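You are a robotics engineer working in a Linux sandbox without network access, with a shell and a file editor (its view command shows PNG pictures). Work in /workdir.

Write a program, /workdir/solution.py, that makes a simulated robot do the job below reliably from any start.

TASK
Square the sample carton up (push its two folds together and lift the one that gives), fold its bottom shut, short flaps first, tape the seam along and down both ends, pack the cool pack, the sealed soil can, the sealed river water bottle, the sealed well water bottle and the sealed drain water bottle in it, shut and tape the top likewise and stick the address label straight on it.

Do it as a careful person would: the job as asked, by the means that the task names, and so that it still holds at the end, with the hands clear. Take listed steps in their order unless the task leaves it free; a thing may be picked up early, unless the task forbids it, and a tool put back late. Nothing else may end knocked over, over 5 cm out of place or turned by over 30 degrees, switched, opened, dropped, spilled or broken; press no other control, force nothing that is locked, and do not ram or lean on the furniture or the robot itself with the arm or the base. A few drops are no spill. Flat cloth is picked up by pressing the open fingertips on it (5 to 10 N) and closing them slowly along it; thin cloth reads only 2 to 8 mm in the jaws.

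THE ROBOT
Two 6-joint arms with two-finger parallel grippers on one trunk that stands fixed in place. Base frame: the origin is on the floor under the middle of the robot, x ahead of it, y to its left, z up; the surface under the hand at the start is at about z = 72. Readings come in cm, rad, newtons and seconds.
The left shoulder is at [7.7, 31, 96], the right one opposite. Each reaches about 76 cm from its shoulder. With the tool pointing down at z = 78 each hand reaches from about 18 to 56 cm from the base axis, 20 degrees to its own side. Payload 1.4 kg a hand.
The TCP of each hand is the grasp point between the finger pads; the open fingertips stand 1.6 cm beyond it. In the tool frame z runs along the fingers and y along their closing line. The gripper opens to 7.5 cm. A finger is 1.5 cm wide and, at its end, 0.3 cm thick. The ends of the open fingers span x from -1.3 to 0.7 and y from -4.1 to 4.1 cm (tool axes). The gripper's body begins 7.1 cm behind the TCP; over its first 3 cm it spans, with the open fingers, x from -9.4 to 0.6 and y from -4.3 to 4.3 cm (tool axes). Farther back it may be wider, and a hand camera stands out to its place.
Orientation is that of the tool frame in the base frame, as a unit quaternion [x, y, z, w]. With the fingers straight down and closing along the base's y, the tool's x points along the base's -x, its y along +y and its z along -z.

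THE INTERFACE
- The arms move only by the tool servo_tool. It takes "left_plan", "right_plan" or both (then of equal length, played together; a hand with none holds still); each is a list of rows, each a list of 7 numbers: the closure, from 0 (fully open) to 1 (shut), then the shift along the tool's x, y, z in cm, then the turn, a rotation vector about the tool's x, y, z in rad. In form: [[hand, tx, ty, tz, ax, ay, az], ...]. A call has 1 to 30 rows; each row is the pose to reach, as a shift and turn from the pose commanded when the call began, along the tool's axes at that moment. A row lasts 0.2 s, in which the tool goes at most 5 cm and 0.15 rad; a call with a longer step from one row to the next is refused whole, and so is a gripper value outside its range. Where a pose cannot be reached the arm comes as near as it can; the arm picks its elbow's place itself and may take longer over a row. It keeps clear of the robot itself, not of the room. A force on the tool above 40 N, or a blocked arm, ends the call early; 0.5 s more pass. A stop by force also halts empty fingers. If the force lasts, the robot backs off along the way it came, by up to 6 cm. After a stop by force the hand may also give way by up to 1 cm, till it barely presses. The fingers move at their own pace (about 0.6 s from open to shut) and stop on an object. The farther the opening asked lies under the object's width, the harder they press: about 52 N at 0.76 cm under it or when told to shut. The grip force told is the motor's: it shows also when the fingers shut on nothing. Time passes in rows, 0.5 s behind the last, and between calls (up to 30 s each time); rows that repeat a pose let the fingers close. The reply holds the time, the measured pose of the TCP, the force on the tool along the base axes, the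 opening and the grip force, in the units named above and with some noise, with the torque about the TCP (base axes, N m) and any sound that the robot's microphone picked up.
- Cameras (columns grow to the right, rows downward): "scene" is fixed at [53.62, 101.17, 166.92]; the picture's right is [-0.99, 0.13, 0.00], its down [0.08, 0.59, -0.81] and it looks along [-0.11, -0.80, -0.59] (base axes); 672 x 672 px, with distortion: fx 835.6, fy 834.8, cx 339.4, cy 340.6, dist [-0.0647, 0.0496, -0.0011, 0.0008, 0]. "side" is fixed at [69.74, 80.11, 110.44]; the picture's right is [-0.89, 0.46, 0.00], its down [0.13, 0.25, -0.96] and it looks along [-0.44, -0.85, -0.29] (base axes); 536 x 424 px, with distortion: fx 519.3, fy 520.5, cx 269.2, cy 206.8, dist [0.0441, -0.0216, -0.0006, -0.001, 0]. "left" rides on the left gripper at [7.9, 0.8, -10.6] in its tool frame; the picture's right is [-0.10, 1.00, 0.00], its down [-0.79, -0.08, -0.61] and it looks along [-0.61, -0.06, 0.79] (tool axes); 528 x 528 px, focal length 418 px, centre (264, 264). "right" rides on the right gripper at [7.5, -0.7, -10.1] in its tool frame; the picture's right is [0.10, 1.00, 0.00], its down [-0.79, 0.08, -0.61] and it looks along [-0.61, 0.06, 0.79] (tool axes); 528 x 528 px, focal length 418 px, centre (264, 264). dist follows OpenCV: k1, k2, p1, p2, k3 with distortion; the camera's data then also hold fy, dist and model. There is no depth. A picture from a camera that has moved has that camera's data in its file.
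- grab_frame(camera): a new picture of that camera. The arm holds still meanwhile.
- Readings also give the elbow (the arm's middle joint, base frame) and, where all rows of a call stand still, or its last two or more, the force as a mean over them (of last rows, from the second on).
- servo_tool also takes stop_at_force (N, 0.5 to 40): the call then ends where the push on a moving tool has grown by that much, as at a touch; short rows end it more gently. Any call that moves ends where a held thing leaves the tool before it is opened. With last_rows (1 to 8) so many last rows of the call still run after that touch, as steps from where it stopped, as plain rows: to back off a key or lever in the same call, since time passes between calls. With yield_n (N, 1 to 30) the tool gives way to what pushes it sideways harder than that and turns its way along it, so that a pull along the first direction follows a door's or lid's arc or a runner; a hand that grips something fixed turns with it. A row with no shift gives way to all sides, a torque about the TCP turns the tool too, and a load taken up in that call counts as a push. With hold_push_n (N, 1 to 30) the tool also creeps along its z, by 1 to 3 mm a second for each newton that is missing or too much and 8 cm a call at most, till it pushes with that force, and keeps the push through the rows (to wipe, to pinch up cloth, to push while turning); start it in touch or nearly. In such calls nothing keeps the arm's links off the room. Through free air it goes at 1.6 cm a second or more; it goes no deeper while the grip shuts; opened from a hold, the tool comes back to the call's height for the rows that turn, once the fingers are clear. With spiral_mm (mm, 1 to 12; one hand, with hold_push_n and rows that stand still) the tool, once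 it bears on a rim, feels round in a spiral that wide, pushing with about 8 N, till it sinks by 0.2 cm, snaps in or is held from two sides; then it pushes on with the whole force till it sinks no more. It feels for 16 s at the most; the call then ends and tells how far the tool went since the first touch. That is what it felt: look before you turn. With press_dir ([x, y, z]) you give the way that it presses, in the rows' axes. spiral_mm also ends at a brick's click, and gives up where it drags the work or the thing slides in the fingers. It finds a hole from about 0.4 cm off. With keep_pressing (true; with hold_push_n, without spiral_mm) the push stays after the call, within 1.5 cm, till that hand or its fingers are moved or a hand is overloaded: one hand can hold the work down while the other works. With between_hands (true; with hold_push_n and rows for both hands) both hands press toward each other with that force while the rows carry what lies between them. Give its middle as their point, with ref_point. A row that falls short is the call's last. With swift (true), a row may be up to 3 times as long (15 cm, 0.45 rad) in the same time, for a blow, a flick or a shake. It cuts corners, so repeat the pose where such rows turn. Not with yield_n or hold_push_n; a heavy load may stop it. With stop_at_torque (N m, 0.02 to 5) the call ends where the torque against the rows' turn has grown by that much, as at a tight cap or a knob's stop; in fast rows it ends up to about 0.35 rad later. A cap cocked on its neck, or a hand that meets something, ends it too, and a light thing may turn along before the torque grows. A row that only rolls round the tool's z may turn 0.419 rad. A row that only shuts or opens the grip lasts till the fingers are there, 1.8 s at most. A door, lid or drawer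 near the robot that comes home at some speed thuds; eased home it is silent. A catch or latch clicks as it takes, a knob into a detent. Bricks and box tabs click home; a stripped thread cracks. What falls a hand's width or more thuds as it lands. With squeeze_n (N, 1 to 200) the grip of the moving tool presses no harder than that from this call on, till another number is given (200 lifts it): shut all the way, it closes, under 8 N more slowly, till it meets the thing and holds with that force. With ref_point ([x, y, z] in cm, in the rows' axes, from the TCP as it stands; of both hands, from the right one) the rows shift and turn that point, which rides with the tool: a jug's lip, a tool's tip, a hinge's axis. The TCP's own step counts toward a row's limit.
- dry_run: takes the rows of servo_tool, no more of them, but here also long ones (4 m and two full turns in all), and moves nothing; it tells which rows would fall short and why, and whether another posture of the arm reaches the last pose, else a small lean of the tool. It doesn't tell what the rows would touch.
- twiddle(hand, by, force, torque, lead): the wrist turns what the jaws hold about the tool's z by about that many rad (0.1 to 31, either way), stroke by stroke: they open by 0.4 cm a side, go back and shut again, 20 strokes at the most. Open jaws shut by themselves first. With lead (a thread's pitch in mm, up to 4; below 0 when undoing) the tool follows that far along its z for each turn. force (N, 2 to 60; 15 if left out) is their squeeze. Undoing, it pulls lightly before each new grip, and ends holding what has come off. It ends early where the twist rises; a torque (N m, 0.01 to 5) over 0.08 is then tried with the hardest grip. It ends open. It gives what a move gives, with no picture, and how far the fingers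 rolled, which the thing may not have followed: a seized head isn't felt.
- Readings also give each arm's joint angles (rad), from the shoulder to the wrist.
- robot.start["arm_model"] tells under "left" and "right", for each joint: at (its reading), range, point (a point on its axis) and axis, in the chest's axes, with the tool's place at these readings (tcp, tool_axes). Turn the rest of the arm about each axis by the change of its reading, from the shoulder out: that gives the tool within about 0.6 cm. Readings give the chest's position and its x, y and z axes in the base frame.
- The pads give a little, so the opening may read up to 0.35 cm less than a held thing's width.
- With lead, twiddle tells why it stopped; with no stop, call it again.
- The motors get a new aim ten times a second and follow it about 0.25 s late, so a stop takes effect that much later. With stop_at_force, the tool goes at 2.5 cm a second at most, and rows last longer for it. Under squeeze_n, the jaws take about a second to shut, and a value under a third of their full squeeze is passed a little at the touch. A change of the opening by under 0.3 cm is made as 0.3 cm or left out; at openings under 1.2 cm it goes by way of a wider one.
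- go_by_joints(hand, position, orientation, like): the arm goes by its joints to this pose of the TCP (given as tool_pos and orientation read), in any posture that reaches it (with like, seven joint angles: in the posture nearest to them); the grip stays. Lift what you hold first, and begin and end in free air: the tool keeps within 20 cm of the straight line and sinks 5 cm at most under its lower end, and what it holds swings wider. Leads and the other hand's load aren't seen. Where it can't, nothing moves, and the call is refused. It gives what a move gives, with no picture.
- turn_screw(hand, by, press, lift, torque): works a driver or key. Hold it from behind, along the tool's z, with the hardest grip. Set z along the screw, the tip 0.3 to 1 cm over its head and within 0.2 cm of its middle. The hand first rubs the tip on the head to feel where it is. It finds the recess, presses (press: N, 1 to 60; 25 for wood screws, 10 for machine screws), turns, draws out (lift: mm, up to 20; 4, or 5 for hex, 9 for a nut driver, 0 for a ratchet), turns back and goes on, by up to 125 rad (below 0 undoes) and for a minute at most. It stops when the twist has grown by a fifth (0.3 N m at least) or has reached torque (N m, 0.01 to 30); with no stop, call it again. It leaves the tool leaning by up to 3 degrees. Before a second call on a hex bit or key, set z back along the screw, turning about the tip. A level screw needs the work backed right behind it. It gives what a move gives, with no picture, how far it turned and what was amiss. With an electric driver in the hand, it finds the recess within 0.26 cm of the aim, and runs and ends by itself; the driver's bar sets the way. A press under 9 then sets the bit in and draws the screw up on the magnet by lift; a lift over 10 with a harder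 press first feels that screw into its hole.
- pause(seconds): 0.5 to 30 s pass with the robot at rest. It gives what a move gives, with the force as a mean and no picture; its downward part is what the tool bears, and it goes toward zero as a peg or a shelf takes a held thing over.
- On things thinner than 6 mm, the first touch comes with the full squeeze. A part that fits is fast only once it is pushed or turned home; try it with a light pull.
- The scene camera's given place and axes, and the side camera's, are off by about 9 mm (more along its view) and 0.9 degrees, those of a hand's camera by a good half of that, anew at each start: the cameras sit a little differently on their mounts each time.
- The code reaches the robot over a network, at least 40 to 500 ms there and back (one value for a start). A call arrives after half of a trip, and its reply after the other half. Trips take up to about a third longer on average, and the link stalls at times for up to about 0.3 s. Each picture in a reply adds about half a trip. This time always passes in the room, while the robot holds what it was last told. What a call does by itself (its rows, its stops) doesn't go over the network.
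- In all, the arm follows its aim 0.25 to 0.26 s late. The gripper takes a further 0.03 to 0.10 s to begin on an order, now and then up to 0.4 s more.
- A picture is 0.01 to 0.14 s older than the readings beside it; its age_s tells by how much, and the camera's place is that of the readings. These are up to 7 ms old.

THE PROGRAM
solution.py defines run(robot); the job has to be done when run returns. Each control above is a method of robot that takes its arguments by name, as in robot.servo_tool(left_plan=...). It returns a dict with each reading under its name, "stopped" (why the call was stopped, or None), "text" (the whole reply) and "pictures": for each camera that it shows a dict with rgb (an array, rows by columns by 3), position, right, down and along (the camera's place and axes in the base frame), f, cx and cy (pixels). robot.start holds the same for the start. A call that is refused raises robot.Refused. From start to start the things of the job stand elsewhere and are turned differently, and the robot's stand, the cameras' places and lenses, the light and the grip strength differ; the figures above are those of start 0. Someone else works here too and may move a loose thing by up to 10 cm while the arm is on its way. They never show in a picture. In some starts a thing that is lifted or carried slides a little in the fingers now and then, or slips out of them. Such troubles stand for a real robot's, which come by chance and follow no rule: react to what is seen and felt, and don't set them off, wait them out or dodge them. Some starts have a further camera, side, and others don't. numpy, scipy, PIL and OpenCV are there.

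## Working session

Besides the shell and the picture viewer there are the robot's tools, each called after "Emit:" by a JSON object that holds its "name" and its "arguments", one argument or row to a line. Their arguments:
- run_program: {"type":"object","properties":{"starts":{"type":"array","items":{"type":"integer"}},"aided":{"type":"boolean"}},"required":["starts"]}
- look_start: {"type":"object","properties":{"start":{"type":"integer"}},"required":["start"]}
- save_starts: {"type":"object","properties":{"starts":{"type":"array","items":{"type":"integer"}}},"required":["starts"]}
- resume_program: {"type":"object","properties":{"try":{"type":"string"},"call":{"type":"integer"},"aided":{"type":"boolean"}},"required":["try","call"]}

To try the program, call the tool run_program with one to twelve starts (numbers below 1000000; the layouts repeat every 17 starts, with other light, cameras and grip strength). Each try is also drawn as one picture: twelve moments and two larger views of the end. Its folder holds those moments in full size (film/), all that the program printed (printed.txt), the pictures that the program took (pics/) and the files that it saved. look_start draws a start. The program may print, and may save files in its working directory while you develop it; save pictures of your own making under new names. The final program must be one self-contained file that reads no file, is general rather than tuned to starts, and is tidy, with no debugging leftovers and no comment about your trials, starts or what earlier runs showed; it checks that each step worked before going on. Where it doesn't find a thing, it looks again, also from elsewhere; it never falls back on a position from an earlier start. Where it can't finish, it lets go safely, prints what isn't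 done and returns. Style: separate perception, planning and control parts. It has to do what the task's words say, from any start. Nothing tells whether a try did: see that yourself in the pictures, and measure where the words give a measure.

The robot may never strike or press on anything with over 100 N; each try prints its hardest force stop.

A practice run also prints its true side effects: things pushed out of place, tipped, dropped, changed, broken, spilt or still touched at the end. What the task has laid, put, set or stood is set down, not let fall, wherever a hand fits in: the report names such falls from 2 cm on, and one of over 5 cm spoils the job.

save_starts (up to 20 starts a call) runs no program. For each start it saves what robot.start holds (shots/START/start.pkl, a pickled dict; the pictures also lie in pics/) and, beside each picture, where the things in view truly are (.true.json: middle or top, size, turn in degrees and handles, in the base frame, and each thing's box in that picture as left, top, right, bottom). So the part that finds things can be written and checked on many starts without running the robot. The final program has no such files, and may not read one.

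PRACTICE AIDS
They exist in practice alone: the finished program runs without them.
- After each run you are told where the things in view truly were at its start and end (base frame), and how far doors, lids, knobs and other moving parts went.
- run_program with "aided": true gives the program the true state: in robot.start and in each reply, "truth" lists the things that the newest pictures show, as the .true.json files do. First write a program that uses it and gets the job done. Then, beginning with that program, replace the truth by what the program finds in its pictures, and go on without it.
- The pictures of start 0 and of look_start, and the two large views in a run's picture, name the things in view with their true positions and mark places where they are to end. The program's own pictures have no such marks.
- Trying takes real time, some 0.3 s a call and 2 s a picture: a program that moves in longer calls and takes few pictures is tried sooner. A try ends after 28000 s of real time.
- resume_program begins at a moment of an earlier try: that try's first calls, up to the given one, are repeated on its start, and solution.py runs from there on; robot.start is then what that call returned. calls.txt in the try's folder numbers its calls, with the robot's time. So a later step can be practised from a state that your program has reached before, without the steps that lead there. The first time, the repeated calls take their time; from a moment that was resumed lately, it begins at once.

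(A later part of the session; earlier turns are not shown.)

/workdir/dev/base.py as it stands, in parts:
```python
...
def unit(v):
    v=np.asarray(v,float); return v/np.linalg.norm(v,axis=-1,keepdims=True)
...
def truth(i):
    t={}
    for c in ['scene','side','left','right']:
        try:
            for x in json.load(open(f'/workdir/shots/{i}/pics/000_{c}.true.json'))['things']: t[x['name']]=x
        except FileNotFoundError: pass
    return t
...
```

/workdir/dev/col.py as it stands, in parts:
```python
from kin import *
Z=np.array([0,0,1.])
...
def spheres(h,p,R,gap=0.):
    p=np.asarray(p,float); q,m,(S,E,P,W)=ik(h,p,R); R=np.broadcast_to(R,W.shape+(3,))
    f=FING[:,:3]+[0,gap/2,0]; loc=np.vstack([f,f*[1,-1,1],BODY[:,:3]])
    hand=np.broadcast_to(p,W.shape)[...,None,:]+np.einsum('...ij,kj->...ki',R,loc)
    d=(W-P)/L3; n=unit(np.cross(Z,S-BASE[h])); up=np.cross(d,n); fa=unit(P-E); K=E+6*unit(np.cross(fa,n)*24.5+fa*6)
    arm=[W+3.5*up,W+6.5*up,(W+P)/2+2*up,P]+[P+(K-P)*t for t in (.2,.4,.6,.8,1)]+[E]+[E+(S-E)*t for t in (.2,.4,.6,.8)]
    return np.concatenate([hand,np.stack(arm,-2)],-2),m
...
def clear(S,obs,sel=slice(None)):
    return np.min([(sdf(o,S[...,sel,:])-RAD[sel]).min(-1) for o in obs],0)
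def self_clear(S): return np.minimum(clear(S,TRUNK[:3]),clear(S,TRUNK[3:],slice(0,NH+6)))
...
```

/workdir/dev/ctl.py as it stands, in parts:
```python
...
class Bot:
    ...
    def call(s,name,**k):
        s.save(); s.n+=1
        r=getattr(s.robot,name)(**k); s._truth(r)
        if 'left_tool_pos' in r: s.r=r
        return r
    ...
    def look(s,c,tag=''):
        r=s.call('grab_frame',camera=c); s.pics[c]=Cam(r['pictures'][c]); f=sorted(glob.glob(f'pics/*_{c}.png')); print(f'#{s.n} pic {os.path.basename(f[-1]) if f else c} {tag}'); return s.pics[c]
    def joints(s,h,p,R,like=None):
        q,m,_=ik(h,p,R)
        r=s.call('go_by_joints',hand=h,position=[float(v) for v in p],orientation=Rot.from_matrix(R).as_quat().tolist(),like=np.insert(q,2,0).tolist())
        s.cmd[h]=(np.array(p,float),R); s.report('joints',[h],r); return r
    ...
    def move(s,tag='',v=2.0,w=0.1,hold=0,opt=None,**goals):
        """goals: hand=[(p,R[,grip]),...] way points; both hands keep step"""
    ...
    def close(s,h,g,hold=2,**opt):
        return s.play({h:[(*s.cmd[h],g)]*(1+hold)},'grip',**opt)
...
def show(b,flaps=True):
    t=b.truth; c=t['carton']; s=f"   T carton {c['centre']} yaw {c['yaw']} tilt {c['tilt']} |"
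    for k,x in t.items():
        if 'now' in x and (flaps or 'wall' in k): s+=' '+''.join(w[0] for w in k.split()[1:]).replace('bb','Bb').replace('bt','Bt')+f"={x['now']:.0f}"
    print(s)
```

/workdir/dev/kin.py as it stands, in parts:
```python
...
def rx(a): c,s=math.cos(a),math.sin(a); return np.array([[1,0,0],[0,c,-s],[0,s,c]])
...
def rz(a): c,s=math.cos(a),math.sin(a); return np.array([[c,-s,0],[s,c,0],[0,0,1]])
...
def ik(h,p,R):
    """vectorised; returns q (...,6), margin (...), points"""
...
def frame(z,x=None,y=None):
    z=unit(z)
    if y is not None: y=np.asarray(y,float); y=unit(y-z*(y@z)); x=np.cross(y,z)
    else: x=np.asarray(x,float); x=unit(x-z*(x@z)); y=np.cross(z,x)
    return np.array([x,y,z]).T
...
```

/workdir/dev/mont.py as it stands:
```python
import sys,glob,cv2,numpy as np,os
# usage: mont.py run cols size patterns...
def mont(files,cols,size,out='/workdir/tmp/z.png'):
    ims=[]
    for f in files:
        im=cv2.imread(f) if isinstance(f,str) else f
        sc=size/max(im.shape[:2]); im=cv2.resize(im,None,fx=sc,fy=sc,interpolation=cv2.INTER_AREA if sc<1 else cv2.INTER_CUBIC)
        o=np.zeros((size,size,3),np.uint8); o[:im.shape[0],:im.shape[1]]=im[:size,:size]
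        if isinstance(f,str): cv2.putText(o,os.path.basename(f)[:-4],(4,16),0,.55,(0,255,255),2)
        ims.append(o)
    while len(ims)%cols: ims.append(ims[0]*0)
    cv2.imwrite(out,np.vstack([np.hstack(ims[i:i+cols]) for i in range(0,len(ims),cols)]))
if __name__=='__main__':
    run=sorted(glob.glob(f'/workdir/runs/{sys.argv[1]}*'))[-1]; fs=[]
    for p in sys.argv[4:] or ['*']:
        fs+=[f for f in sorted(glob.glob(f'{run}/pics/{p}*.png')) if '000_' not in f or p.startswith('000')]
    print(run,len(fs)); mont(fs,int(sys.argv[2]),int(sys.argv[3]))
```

View /workdir/tmp/z.png

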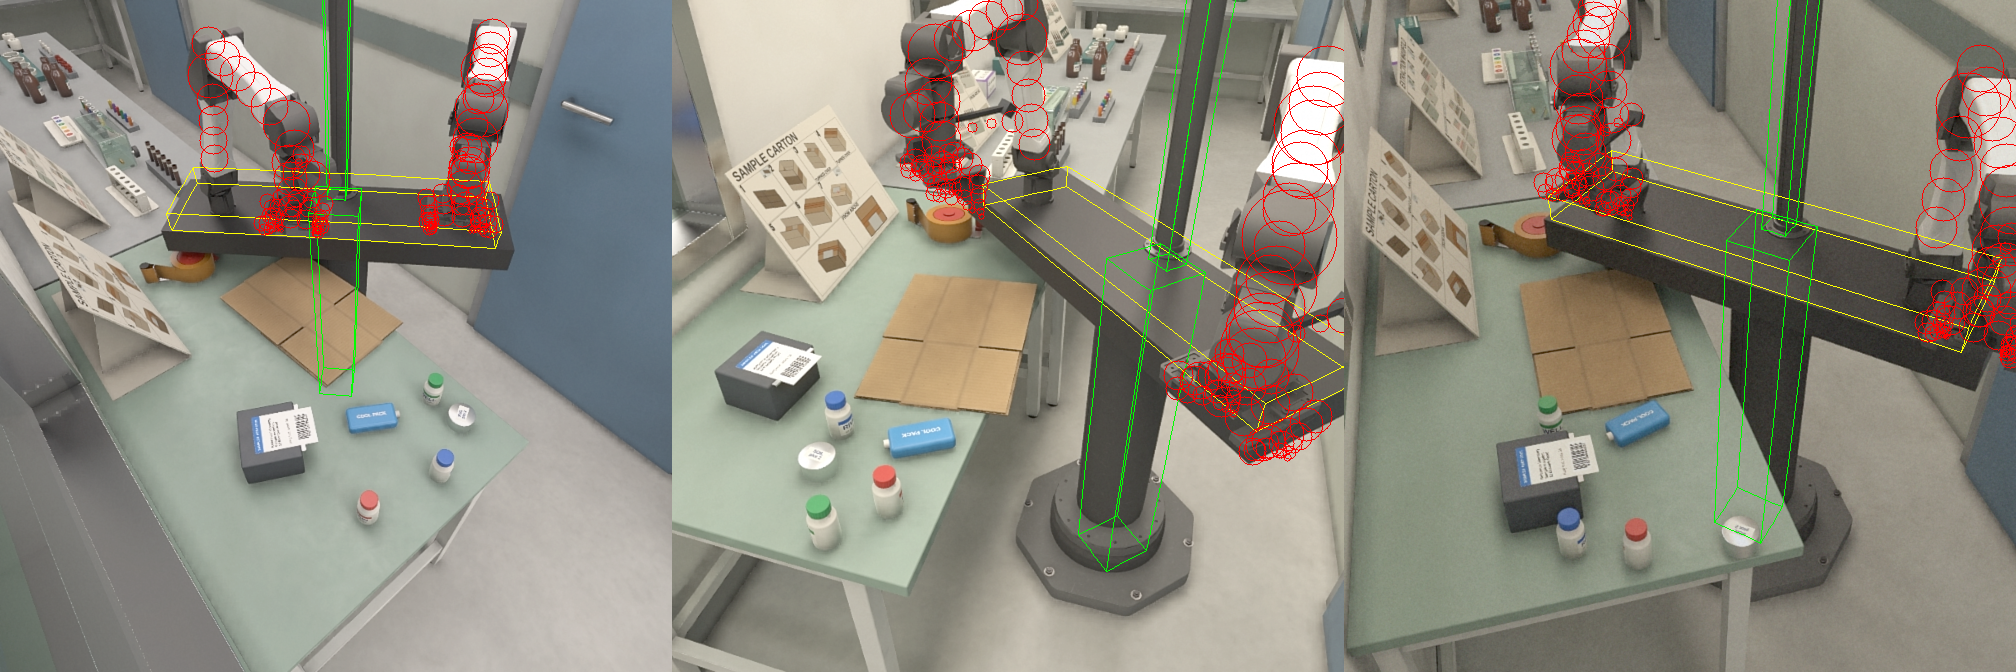

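```bash
cd /workdir; sed -i 's/^BEAM=.*/BEAM=box([3.8,0,82.4],[11.9,43.3,2.6])/; s/^TRUNK=.*/TRUNK=[BEAM,cyl([0,0],6.5,0,85),cyl([-3.5,0],2.5,85,170),cyl([6,30],4.5,85,99),cyl([6,-30],4.5,85,99)]/' dev/col.py
sed -i 's/^from kin import \*/from col import */' dev/ctl.py
cat > dev/gun.py <<'E'
from ctl import *
ROLLER=np.array([14.15,-5.05,0])
def grasp_in_gun(beta,x=-6.,dz=-0.5):
    """tool pose in the gun frame"""
    b=math.radians(beta); return np.array([x,-1.7,dz]),frame([math.sin(b),0,-math.cos(b)],y=[0,1,0])
def gun_pose(roller,t,phi):
    """roller centre, travel direction, lean in degrees -> gun centre, axes"""
    f=math.radians(phi); gx=-math.sin(f)*t-math.cos(f)*Z; gz=np.cross(Z,t); G=np.array([gx,np.cross(gz,gx),gz]).T
    return roller-G@ROLLER,G
def tool_for(g,gr): return g[0]+g[1]@gr[0],g[1]@gr[1]
E
python3 - <<'E'
import sys; sys.path.insert(0,'dev')
from gun import *
for beta in (0,25,45,60):
  gr=grasp_in_gun(beta)
  for zt in (82.3,90.3):
    print('beta',beta,'z',zt,' rows: box centre; cols: travel dir 0,30..330; value: min joint margin x100')
    for c in ([35,0],[45,0],[55,0],[35,-20],[45,-20]):
        row=[]
        for ta in range(0,360,30):
            t=rz(math.radians(ta))[:,0]; c3=np.array([*c,zt])
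            P=[tool_for(gun_pose(c3+s*t+dz*Z,t,phi),gr) for s,dz,phi in [(-12.7,-5,-20),(-12.7,0,-20),(-11,1.2,0),(0,1.2,30),(11.5,1.2,55),(12.7,-5,60),(12.7,-5,35)]]
            S,m=spheres('right',np.array([p for p,R in P]),np.array([R for p,R in P]),2.2)
            row.append(min(m.min(),self_clear(S).min()/5))
        print(c,' '.join(f'{100*v:4.0f}' if v>-0.3 else '   .' for v in row))
E
```

```text
beta 0 z 82.3  rows: box centre; cols: travel dir 0,30..330; value: min joint margin x100
[35, 0]    .    .    .    .    .    .    .    .    .    .    .    .
[45, 0]    .    .    .    .    .    .    .    .    .    .    .    .
[55, 0]    .    .    .    .    .    .    .    .    .    .    .    .
[35, -20]    .    .    .    .    .    .    .    .    .    .    .    .
[45, -20]    .    .    .    .    .    .    .    .    .    .    .    .
beta 0 z 90.3  rows: box centre; cols: travel dir 0,30..330; value: min joint margin x100
[35, 0]    .    .    .    .    .    .    .    .    .    .    .    .
[45, 0]    .    .    .    .    .    .    .    .    .    .    .    .
[55, 0]    .    .    .    .    .    .    .    .    .    .    .    .
[35, -20]    .    .    .    .    .    .    .    .    .    .    .    .
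[45, -20]    .    .    .    .    .    .    .    .    .    .    .    .
beta 25 z 82.3  rows: box centre; cols: travel dir 0,30..330; value: min joint margin x100
[35, 0]    .    .    .    .    .    .    .    .    .    .    .    .
[45, 0]    .    .    .    .    .    .    .    .    .    .    .    .
[55, 0]    .    .    .    .    .    .    .    .    .    .    .    .
[35, -20]    .    .    .    .    .    .    .    .    .    .    .    .
[45, -20]    .    .    .    .    .    .    .    .    .    .    .    .
beta 25 z 90.3  rows: box centre; cols: travel dir 0,30..330; value: min joint margin x100
[35, 0]    .    .    .    .    .    .    .    .    .    .    .    .
[45, 0]    .    .    .    .    .    .    .    .    .    .    .    .
[55, 0]    .    .    .    .    .    .    .    .    .    .    .    .
[35, -20]    .    .    .    .    .    .    .    .    .    .    .    .
[45, -20]    .    .    .    .    .    .    .    .    .    .    .    .
beta 45 z 82.3  rows: box centre; cols: travel dir 0,30..330; value: min joint margin x100
[35, 0]    .    .    .    .    .    .    .    .    .    .    .    .
[45, 0]    .    .    .    .    .    .    .    .    .    .    .    .
[55, 0]    .    .    .    .    .    .    .    .    .    .    .    .
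[35, -20]    .    .    .    .    .    .    .    .    .    .    .    .
[45, -20]    .    .    .    .    .    .    .    .    .    .    .    .
beta 45 z 90.3  rows: box centre; cols: travel dir 0,30..330; value: min joint margin x100
[35, 0]    .    .    .    .    .    .    .    .    .    .    .    .
[45, 0]    .    .    .    .    .    .    .    .    .    .    .    .
[55, 0]    .    .    .    .    .    .    .    .    .    .    .    .
[35, -20]    .    .    .    .    .    .    .    .    .    .    .    .
[45, -20]    .    .    .    .    .    .    .    .    .    .    .    .
beta 60 z 82.3  rows: box centre; cols: travel dir 0,30..330; value: min joint margin x100
[35, 0]    .    .    .    .    .    .    .    .    .    .    .    .
[45, 0]    .    .    .    .    .    .    .    .    .    .    .    .
[55, 0]    .    .    .    .    .    .    .    .    .    .    .    .
[35, -20]    .    .    .    .    .    .    .    .    .    .    .    .
[45, -20]    .    .    .    .    .    .    .    .    .    .    .    .
beta 60 z 90.3  rows: box centre; cols: travel dir 0,30..330; value: min joint margin x100
[35, 0]    .    .    .    .    .    .    .    .    .    .    .    .
[45, 0]    .    .    .    .    .    .    .    .    .    .    .    .
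[55, 0]    .    .    .    .    .    .    .    .    .    .    .    .
[35, -20]    .    .    .    .    .    .    .    .    .    .    .    .
[45, -20]    .    .    .    .    .    .    .    .    .    .    .    .
```

```bash
cd /workdir; python3 - <<'E'
import sys; sys.path.insert(0,'dev')
from gun import *
def marg(P):
    S,m=spheres('right',np.array([p for p,R in P]),np.array([R for p,R in P]),2.2)
    return min(m.min(),self_clear(S).min()/5,((S[...,2]-RAD).min()-72)/5)
for flip in (0,1):
 for beta in (-20,0,20,45,60,80):
  gr=grasp_in_gun(beta); gr=(gr[0],gr[1]@rz(math.pi*flip))
  for zt in (82.3,90.3):
    res=[]
    for c in [(x,y) for x in (30,38,46,54) for y in (10,0,-10,-20,-30)]:
        for ta in range(0,360,20):
          for p0,p1 in ((-20,60),(-10,50),(-40,50)):
            t=rz(math.radians(ta))[:,0]; c3=np.array([*c,zt])
            P=[tool_for(gun_pose(c3+s*t+dz*Z,t,phi),gr) for s,dz,phi in [(-12.7,-5,p0),(-12.7,0,p0),(-11,1.2,0),(0,1.2,25),(11.5,1.2,p1),(12.7,-5,p1),(12.7,-5,35)]]
            res.append((round(marg(P),2),c,ta,p0))
    res.sort(reverse=True); print('flip',flip,'beta',beta,'z',zt,'n_ok',sum(r[0]>0.05 for r in res),[(float(a),b,c,d) for a,b,c,d in res[:3]])
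E
```

```text
flip 0 beta -20 z 82.3 n_ok 0 [(-0.8, (46, -20), 120, -10), (-0.8, (46, -20), 120, -20), (-0.8, (46, -20), 120, -40)]
flip 0 beta -20 z 90.3 n_ok 0 [(-0.74, (46, 10), 80, -10), (-0.75, (38, -30), 100, -10), (-0.75, (38, -30), 100, -20)]
flip 0 beta 0 z 82.3 n_ok 0 [(-0.92, (30, -30), 40, -40), (-0.96, (30, -20), 60, -40), (-0.97, (30, -30), 40, -20)]
flip 0 beta 0 z 90.3 n_ok 0 [(-1.06, (30, -30), 40, -40), (-1.08, (54, 10), 180, -10), (-1.08, (54, 10), 160, -10)]
flip 0 beta 20 z 82.3 n_ok 0 [(-0.26, (30, 10), 200, -10), (-0.31, (54, -30), 140, -10), (-0.32, (38, 0), 180, -10)]
flip 0 beta 20 z 90.3 n_ok 0 [(-0.28, (46, -30), 140, -10), (-0.31, (38, -10), 180, -10), (-0.32, (38, 0), 180, -10)]
flip 0 beta 45 z 82.3 n_ok 0 [(-0.11, (30, -20), 160, -10), (-0.15, (30, -20), 160, -20), (-0.29, (30, -30), 140, -10)]
flip 0 beta 45 z 90.3 n_ok 0 [(-0.36, (30, -20), 160, -10), (-0.45, (30, -30), 80, -10), (-0.45, (30, -30), 80, -40)]
flip 0 beta 60 z 82.3 n_ok 0 [(-0.15, (30, -30), 140, -10), (-0.16, (30, -20), 160, -10), (-0.39, (30, -30), 140, -20)]
flip 0 beta 60 z 90.3 n_ok 0 [(-0.49, (30, -30), 140, -10), (-0.57, (30, -20), 160, -10), (-0.6, (30, -10), 160, -10)]
flip 0 beta 80 z 82.3 n_ok 0 [(-0.37, (30, -30), 140, -10), (-0.42, (30, -20), 160, -10), (-0.54, (30, -20), 220, -10)]
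flip 0 beta 80 z 90.3 n_ok 0 [(-0.64, (30, -20), 160, -10), (-0.66, (30, -30), 140, -10), (-0.67, (30, -20), 180, -10)]
flip 1 beta -20 z 82.3 n_ok 7 [(0.12, (54, 10), 140, -10), (0.12, (54, 10), 140, -20), (0.1, (54, 10), 140, -40)]
flip 1 beta -20 z 90.3 n_ok 31 [(0.34, (54, 10), 140, -10), (0.34, (54, 10), 140, -20), (0.28, (54, 10), 120, -10)]
flip 1 beta 0 z 82.3 n_ok 80 [(0.59, (54, 0), 120, -10), (0.59, (54, 0), 120, -20), (0.56, (54, 0), 120, -40)]
flip 1 beta 0 z 90.3 n_ok 168 [(0.83, (54, 0), 120, -10), (0.77, (54, 0), 120, -40), (0.75, (54, 0), 120, -20)]
flip 1 beta 20 z 82.3 n_ok 98 [(0.73, (46, 0), 140, -10), (0.68, (54, -10), 120, -10), (0.67, (54, -20), 120, -10)]
flip 1 beta 20 z 90.3 n_ok 84 [(0.65, (54, -30), 100, -10), (0.59, (46, -20), 120, -10), (0.53, (54, -20), 100, -10)]
flip 1 beta 45 z 82.3 n_ok 17 [(0.46, (46, -30), 100, -10), (0.46, (38, -10), 140, -10), (0.44, (38, -20), 120, -10)]
flip 1 beta 45 z 90.3 n_ok 2 [(0.16, (38, -20), 120, -10), (0.12, (46, -30), 100, -10), (0.03, (38, -30), 100, -10)]
flip 1 beta 60 z 82.3 n_ok 0 [(-0.03, (38, -20), 120, -10), (-0.06, (30, -30), 120, -10), (-0.08, (46, -30), 100, -10)]
flip 1 beta 60 z 90.3 n_ok 0 [(-0.43, (38, -20), 120, -10), (-0.43, (30, -30), 120, -10), (-0.45, (38, -30), 120, -10)]
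flip 1 beta 80 z 82.3 n_ok 0 [(-0.27, (30, -20), 140, -10), (-0.27, (30, -30), 120, -10), (-0.39, (38, -30), 120, -10)]
flip 1 beta 80 z 90.3 n_ok 0 [(-0.6, (30, -20), 140, -10), (-0.61, (30, -30), 140, -10), (-0.61, (30, -30), 120, -10)]
```

```bash
cd /workdir
cat >> dev/gun.py <<'E'
def flipg(gr): return gr[0],gr[1]@rz(math.pi)
def gun_truth(b):
    g=b.truth['red tape gun']; return np.array(g['centre']),rz(math.radians(g['yaw']))
def gshow(b):
    print('   G',{k:v for k,v in b.truth['red tape gun'].items() if k in('centre','yaw','tilt','handles','foot_top_z')},[ (k,v) for k,v in b.truth.items() if 'tape' in k and 'gun' not in k])
E
cat > dev/exp.py <<'E'
from gun import *
def main(b):
    g=gun_truth(b); gr=grasp_in_gun(20,x=-7.5); p,R=tool_for(g,gr)
    b.joints('right',p+10*Z,R); b.close('right',0.3,hold=0); b.move(right=(p,R),v=1.5,hold=2); b.look('right'); b.close('right',1); gshow(b)
    p2=np.array([38,-26,p[2]]); R2=rz(math.radians(-90))@R
    b.move(right=[(p+.7*Z,R),(p2+.7*Z,R2),(p2,R2)],v=1,hold=2); gshow(b)
    b.close('right',0.3); b.move(right=(p2+10*Z,R2)); b.look('right'); gshow(b)
    g=gun_truth(b); gr=flipg(grasp_in_gun(10,x=-5.2,dz=-0.6)); p,R=tool_for(g,gr); print(ik('right',p,R)[1])
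    b.joints('right',p+10*Z,R); b.look('right'); b.move(right=(p,R),v=1.5,hold=2); b.look('right'); b.close('right',1); gshow(b)
    b.move(right=(p+10*Z,R),v=1,hold=4); gshow(b); b.look('right'); print(b.r['right_moment'],b.r['right_grasp_force']); b.look('scene')
    b.call('pause',seconds=5); gshow(b); b.mem['gr']=gr
E
```

```text
(no output)
```

Emit:
{"name": "run_program", "arguments": {
  "starts": [7],
  "aided": true
}}

```text
start 7: the program ran to its end; ended at 31 s after 18 calls; force stops 0; side effects: pk gun is still touched; picture: runs/011_start7/film.png
truly, at the start (base frame, cm): sample carton middle [36.3, 14.1, 72.2], turned -70.0 degrees; cool pack middle [31.0, 35.9, 73.2], turned -28.0 degrees; sample carton inside top [32.1, 12.6, 80.3], turned -70.0 degrees; sealed soil can middle [43.6, 46.7, 73.6], turned -84.0 degrees; sealed river water bottle middle [56.0, 19.3, 75.8], turned 133.0 degrees; sealed well water bottle middle [48.2, 33.5, 75.8], turned 167.0 degrees; sealed drain water bottle middle [55.4, 54.7, 75.8], turned 44.0 degrees; address label middle [58.8, 42.0, 79.5], turned -82.0 degrees; red tape gun middle [44.2, -27.6, 74.9], turned 10.0 degrees; sample carton right bottom flap middle [34.6, -7.2, 72.5], turned to -0.0 degrees (shut 90.0, open 0.0); sample carton back bottom flap middle [33.1, -4.0, 73.1], turned to 0.0 degrees (shut 90.0, open 0.0); sample carton right wall middle [42.9, -4.3, 72.5], turned to 2.0 degrees (shut 90.0, open 0.0); sample carton back wall middle [41.7, -1.0, 73.1], turned to 178.0 degrees (shut 90.0, open 0.0)
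truly, at the end (base frame, cm): sample carton middle [36.3, 14.1, 72.2], turned -70.0 degrees; cool pack middle [31.0, 35.9, 73.2], turned -28.0 degrees; sample carton inside top [32.1, 12.6, 80.3], turned -70.0 degrees; sealed soil can middle [43.6, 46.7, 73.6], turned -84.0 degrees; sealed river water bottle middle [56.0, 19.3, 75.8], turned 133.0 degrees; sealed well water bottle middle [48.2, 33.5, 75.8], turned 167.0 degrees; sealed drain water bottle middle [55.4, 54.7, 75.8], turned 44.0 degrees; address label middle [58.8, 42.0, 79.5], turned -82.0 degrees; red tape gun middle [40.6, -33.0, 82.4], turned -77.0 degrees; sample carton back bottom flap middle [33.1, -4.0, 73.1], turned to 0.0 degrees (shut 90.0, open 0.0); sample carton right wall middle [42.9, -4.3, 72.5], turned to 2.0 degrees (shut 90.0, open 0.0); sample carton back wall middle [41.7, -1.0, 73.1], turned to 178.0 degrees (shut 90.0, open 0.0); sample carton back top flap middle [50.3, 2.1, 73.1], turned to 0.0 degrees (shut 90.0, open 0.0); carton leaflet middle [73.1, -18.3, 85.3], turned -91.0 degrees; sample carton front bottom flap middle [27.7, 11.0, 72.2], turned to 0.0 degrees (shut 90.0, open 0.0); vial carrier middle [46.8, -71.5, 75.3], turned -87.0 degrees
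truly, parts that move: sample carton right bottom flap turns from 90 (shut) to 0 (open) degrees: -0 at the start, -0 to -0 on the way, -0 at the end; sample carton back bottom flap turns from 90 (shut) to 0 (open) degrees: 0 at the start, 0 to 0 on the way, 0 at the end; sample carton right wall turns from 90 (shut) to 0 (open) degrees: 2 at the start, 2 to 2 on the way, 2 at the end; sample carton back wall turns from 90 (shut) to 0 (open) degrees: 178 at the start, 178 to 178 on the way, 178 at the end; sample carton right top flap turns from 90 (shut) to 0 (open) degrees: -0 at the start, -0 to -0 on the way, -0 at the end; sample carton back top flap turns from 90 (shut) to 0 (open) degrees: 0 at the start, 0 to 0 on the way, 0 at the end; sample carton front bottom flap turns from 90 (shut) to 0 (open) degrees: 0 at the start, 0 to 0 on the way, 0 at the end; sample carton left bottom flap turns from 90 (shut) to 0 (open) degrees: 0 at the start, 0 to 0 on the way, 0 at the end
```

```bash
cd /workdir; dev/lg; python3 dev/mont.py 0 6 320
```

```text
/workdir/runs/011_start7
#1 joints R p37.5,-30.8,84.9 d0.4,-0.2,0.5 a1 F2,0,2 g7.5 
#2 grip R p37.3,-30.8,84.7 d0.2,-0.2,0.3 a1 F1,-0,1 g5.3 
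#3  R p37.4,-30.7,74.9 d0.3,-0.1,0.5 a1 F-0,0,1 g5.3 
#4 pic 004_right.png 
#5 grip R p37.4,-30.7,74.9 d0.3,-0.1,0.5 a1 F-0,-0,2 g2.2 
   G {'centre': [44.2, -27.7, 74.9], 'yaw': 10.0, 'tilt': 0, 'foot_top_z': [72.0, 77.8], 'handles': [[35.3, -31.1, 74.9]]} []
#6  R p38.6,-27.0,75.1 d0.6,-1.0,0.7 a4 F-0,-1,4 g2.2 
   G {'centre': [41.9, -33.7, 75.1], 'yaw': -78.0, 'tilt': 3, 'foot_top_z': [71.8, 78.4], 'handles': [[38.2, -24.9, 74.9]]} []
#7 grip R p38.6,-26.2,75.0 d0.6,-0.2,0.6 a2 F-1,-0,2 g5.3 
#8  R p37.7,-26.4,84.0 d-0.3,-0.4,-0.4 a1 F-1,-1,-2 g5.3 
#9 pic 011_right.png 
   G {'centre': [41.8, -33.7, 74.9], 'yaw': -77.0, 'tilt': 0, 'foot_top_z': [72.0, 77.8], 'handles': [[38.1, -24.9, 74.9]]} []
0.5121331421996711
#10 joints R p39.1,-29.2,84.8 d0.1,-0.2,0.5 a1 F0,-1,1 g5.3 
#11 pic 014_right.png 
#12  R p39.2,-29.2,74.9 d0.2,-0.2,0.6 a1 F0,-0,1 g5.3 
#13 pic 016_right.png 
#14 grip R p39.2,-29.2,74.9 d0.2,-0.2,0.6 a1 F1,1,4 g2.2 
   G {'centre': [41.9, -33.7, 74.9], 'yaw': -78.0, 'tilt': 0, 'foot_top_z': [72.0, 77.9], 'handles': [[38.2, -24.9, 74.9]]} []
#15  R p37.8,-28.7,82.8 d-1.2,0.3,-1.5 a4 F-0,-0,-6 g2.2 
   G {'centre': [40.5, -33.0, 82.3], 'yaw': -77.0, 'tilt': 4, 'foot_top_z': [78.4, 86.3], 'handles': [[36.7, -24.3, 83.0]]} []
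#16 pic 020_right.png 
[0.21, 0.17, 0.01] 59.4
#17 pic 021_scene.png 
   G {'centre': [40.6, -33.0, 82.4], 'yaw': -77.0, 'tilt': 4, 'foot_top_z': [78.4, 86.4], 'handles': [[36.7, -24.3, 83.0]]} []
/workdir/runs/011_start7 6
```

View /workdir/tmp/z.png

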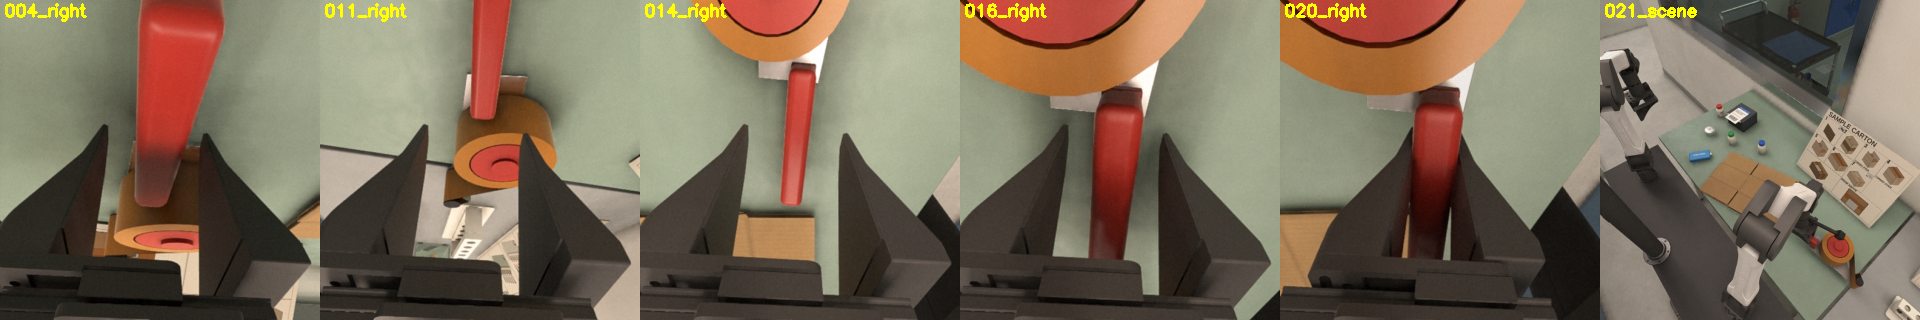

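```bash
cd /workdir
cat >> dev/ctl.py <<'E'
CAMOFF={'left':(np.array([7.95,.77,-10.6]),frame([-.61,-.06,.79],x=[-.1,1,0])),'right':(np.array([7.9,-.77,-10.5]),frame([-.61,.06,.79],x=[.1,1,0]))}
def view_pose(h,eye,target,up=0.2,obs=(),gap=7.5):
    """tool pose whose camera stands at eye and shows target above the picture's middle"""
    d=unit(np.asarray(target,float)-eye); best=None
    for a in range(0,360,10):
        C=frame(d,x=np.cross(d,Z)+[1e-4,0,0])@rz(math.radians(a))@rx(-up); R=C@CAMOFF[h][1].T; p=eye-R@CAMOFF[h][0]
        S,m=spheres(h,p,R,gap); sc=min(m,.4,self_clear(S)/8,((S[:,2]-RAD).min()-72)/10,clear(S,obs)/8 if obs else 9)+.01*m
        if best is None or sc>best[0]: best=(sc,p,R)
    print('view margin',round(best[0],2)); return best[1:]
E
echo "011 18" > dev/resume.txt
cat > dev/exp.py <<'E'
from gun import *
def main(b):
    gr=b.mem['gr']; t=rz(math.radians(110))[:,0]; c=np.array([42.,6,73.])
    T=lambda s,dz,phi: tool_for(gun_pose(c+s*t+(dz+1.2)*Z,t,phi),gr)
    b.joints('left',*view_pose('left',np.array([30,30,90.]),c+2*Z))
    print([round(float(ik('right',*T(s,dz,phi))[1]),2) for s,dz,phi in [(-12,12,20),(-12,0,20),(8,0,45),(8,0,-50)]])
    p,R=b.cmd['right']; b.move(right=(p+12*Z,R))
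    b.joints('right',*T(-12,12,20)); gshow(b); b.look('left'); b.look('side')
    b.move(right=T(-12,3,20),v=1,hold=2); b.look('left'); gshow(b)
    for dz in (1,-1,-3): b.move(right=T(-12,dz,20),v=.5,hold=2); gshow(b)
    b.look('left')
    for s in (-8,-2,4): b.move(right=T(s,-3,20),v=.5,hold=2); gshow(b); b.look('left')
    b.move(right=T(4,5,20),v=.5,hold=2); gshow(b); b.look('left'); b.look('side'); show(b,0); print(list(b.truth))
E
```

```text
(no output)
```

Emit:
{"name": "resume_program", "arguments": {
  "try": "011_start7",
  "call": 18,
  "aided": true
}}

```text
start 7: the program ran to its end; ended at 61 s after 20 calls; force stops 0; side effects: pk gun is still touched; picture: runs/012_start7/film.png
truly, at the start (base frame, cm): sample carton middle [36.3, 14.1, 72.2], turned -70.0 degrees; cool pack middle [31.0, 35.9, 73.2], turned -28.0 degrees; sample carton inside top [32.1, 12.6, 80.3], turned -70.0 degrees; sealed soil can middle [43.6, 46.7, 73.6], turned -84.0 degrees; sealed river water bottle middle [56.0, 19.3, 75.8], turned 133.0 degrees; sealed well water bottle middle [48.2, 33.5, 75.8], turned 167.0 degrees; sealed drain water bottle middle [55.4, 54.7, 75.8], turned 44.0 degrees; address label middle [58.8, 42.0, 79.5], turned -82.0 degrees; red tape gun middle [44.2, -27.6, 74.9], turned 10.0 degrees; sample carton right bottom flap middle [34.6, -7.2, 72.5], turned to -0.0 degrees (shut 90.0, open 0.0); sample carton back bottom flap middle [33.1, -4.0, 73.1], turned to 0.0 degrees (shut 90.0, open 0.0); sample carton right wall middle [42.9, -4.3, 72.5], turned to 2.0 degrees (shut 90.0, open 0.0); sample carton back wall middle [41.7, -1.0, 73.1], turned to 178.0 degrees (shut 90.0, open 0.0)
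truly, at the end (base frame, cm): sample carton middle [36.3, 14.1, 72.2], turned -70.0 degrees; cool pack middle [31.0, 35.9, 73.2], turned -28.0 degrees; sample carton inside top [32.1, 12.6, 80.3], turned -70.0 degrees; sealed soil can middle [43.6, 46.7, 73.6], turned -84.0 degrees; sealed river water bottle middle [56.0, 19.3, 75.8], turned 133.0 degrees; sealed well water bottle middle [48.2, 33.5, 75.8], turned 167.0 degrees; sealed drain water bottle middle [55.4, 54.7, 75.8], turned 44.0 degrees; address label middle [58.8, 42.0, 79.5], turned -82.0 degrees; red tape gun middle [40.1, 8.3, 89.9], turned -80.0 degrees; sample carton left wall middle [35.2, 17.4, 72.8], turned to 2.0 degrees (shut 90.0, open 0.0); sample carton left top flap middle [43.4, 20.3, 72.8], turned to 0.0 degrees (shut 90.0, open 0.0); sample carton front top flap middle [44.9, 17.1, 72.2], turned to 0.1 degrees (shut 90.0, open 0.0); sample carton left bottom flap middle [26.9, 14.5, 72.8], turned to 0.0 degrees (shut 90.0, open 0.0); sample carton front bottom flap middle [27.7, 11.0, 72.2], turned to -0.0 degrees (shut 90.0, open 0.0); sample carton back wall middle [41.7, -1.0, 73.1], turned to 178.0 degrees (shut 90.0, open 0.0); sample carton back top flap middle [50.3, 2.1, 73.1], turned to 0.0 degrees (shut 90.0, open 0.0)
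truly, parts that move: sample carton right bottom flap turns from 90 (shut) to 0 (open) degrees: -0 at the start, -0 to -0 on the way, -0 at the end; sample carton back bottom flap turns from 90 (shut) to 0 (open) degrees: 0 at the start, 0 to 0 on the way, 0 at the end; sample carton right wall turns from 90 (shut) to 0 (open) degrees: 2 at the start, 2 to 2 on the way, 2 at the end; sample carton back wall turns from 90 (shut) to 0 (open) degrees: 178 at the start, 178 to 178 on the way, 178 at the end; sample carton right top flap turns from 90 (shut) to 0 (open) degrees: -0 at the start, -0 to -0 on the way, -0 at the end; sample carton back top flap turns from 90 (shut) to 0 (open) degrees: 0 at the start, 0 to 0 on the way, 0 at the end; sample carton left wall turns from 90 (shut) to 0 (open) degrees: 2 at the start, 2 to 2 on the way, 2 at the end; sample carton left top flap turns from 90 (shut) to 0 (open) degrees: 0 at the start, 0 to 0 on the way, 0 at the end
```

```bash
cd /workdir; dev/lg; python3 dev/mont.py 0 5 380
```

```text
/workdir/runs/012_start7
resumed 011 18 t 31.1 31.1
view margin 0.41
#19 joints L p36.7,19.5,86.0 d0.3,0.3,0.3 a1 F2,1,1 g7.5 
[0.96, 0.62, 0.45, -0.01]
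#20  R p38.1,-28.6,94.6 d-0.9,0.5,-1.7 a4 F-1,-2,-6 g2.2 
#21 joints R p44.9,-1.8,102.7 d-0.6,0.0,-2.9 a5 F1,1,-2 g2.2 
   G {'centre': [45.1, -4.6, 99.1], 'yaw': -78.0, 'tilt': 86, 'foot_top_z': [82.4, 115.9], 'handles': [[43.8, 0.1, 107.3]]} []
#22 pic 029_left.png 
#23 pic 030_side.png 
#24  R p44.6,-2.0,93.9 d-0.9,-0.2,-2.6 a6 F0,0,-2 g2.2 
#25 pic 032_left.png 
   G {'centre': [44.9, -5.0, 90.4], 'yaw': -79.0, 'tilt': 86, 'foot_top_z': [73.7, 107.2], 'handles': [[43.5, -0.2, 98.5]]} []
#26  R p44.8,-1.8,92.7 d-0.7,0.0,-1.8 a4 F0,0,-1 g2.2 
   G {'centre': [45.1, -4.7, 89.2], 'yaw': -75.0, 'tilt': 87, 'foot_top_z': [72.6, 105.9], 'handles': [[43.6, -0.1, 97.4]]} []
#27  R p45.3,-1.5,92.6 d-0.2,0.3,0.1 a1 F-0,0,1 g2.2 
   G {'centre': [45.9, -4.3, 89.2], 'yaw': -65.0, 'tilt': 91, 'foot_top_z': [72.6, 105.8], 'handles': [[43.9, 0.0, 97.5]]} []
#28  R p45.8,-1.3,92.6 d0.3,0.5,2.1 a4 F0,0,4 g2.2 
   G {'centre': [46.6, -4.1, 89.3], 'yaw': -55.0, 'tilt': 95, 'foot_top_z': [72.5, 106.0], 'handles': [[44.3, 0.0, 97.5]]} []
#29 pic 037_left.png 
#30  R p44.8,1.7,92.8 d0.7,-0.2,2.2 a4 F-1,-3,3 g2.2 
   G {'centre': [45.8, -1.4, 89.4], 'yaw': -55.0, 'tilt': 95, 'foot_top_z': [72.6, 106.1], 'handles': [[43.4, 2.8, 97.6]]} []
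#31 pic 040_left.png 
#32  R p42.7,7.5,93.1 d0.6,-0.1,2.6 a4 F-1,-3,3 g2.2 
   G {'centre': [43.7, 4.4, 89.6], 'yaw': -55.0, 'tilt': 95, 'foot_top_z': [72.8, 106.3], 'handles': [[41.4, 8.5, 97.8]]} []
#33 pic 042_left.png 
#34  R p41.4,11.8,93.3 d1.4,-1.4,2.8 a6 F-0,-7,4 g2.2 
   G {'centre': [42.3, 8.6, 89.6], 'yaw': -59.0, 'tilt': 95, 'foot_top_z': [72.8, 106.3], 'handles': [[40.3, 12.8, 97.9]]} []
#35 pic 045_left.png 
#36  R p39.7,11.7,93.7 d-0.3,-1.5,-4.8 a8 F0,-2,-7 g2.2 
   G {'centre': [40.1, 8.4, 89.9], 'yaw': -80.0, 'tilt': 85, 'foot_top_z': [73.2, 106.7], 'handles': [[38.8, 13.7, 97.7]]} []
#37 pic 047_left.png 
#38 pic 048_side.png 
   T carton [36.3, 14.1, 72.2] yaw -70.0 tilt 0 | rw=2 bw=178 lw=2
['carton', 'cool pack', 'carton inside', 'soil can', 'river water bottle', 'well water bottle', 'drain water bottle', 'address label', 'red tape gun', 'carton right bottom flap', 'carton bac
/workdir/runs/012_start7 9
```

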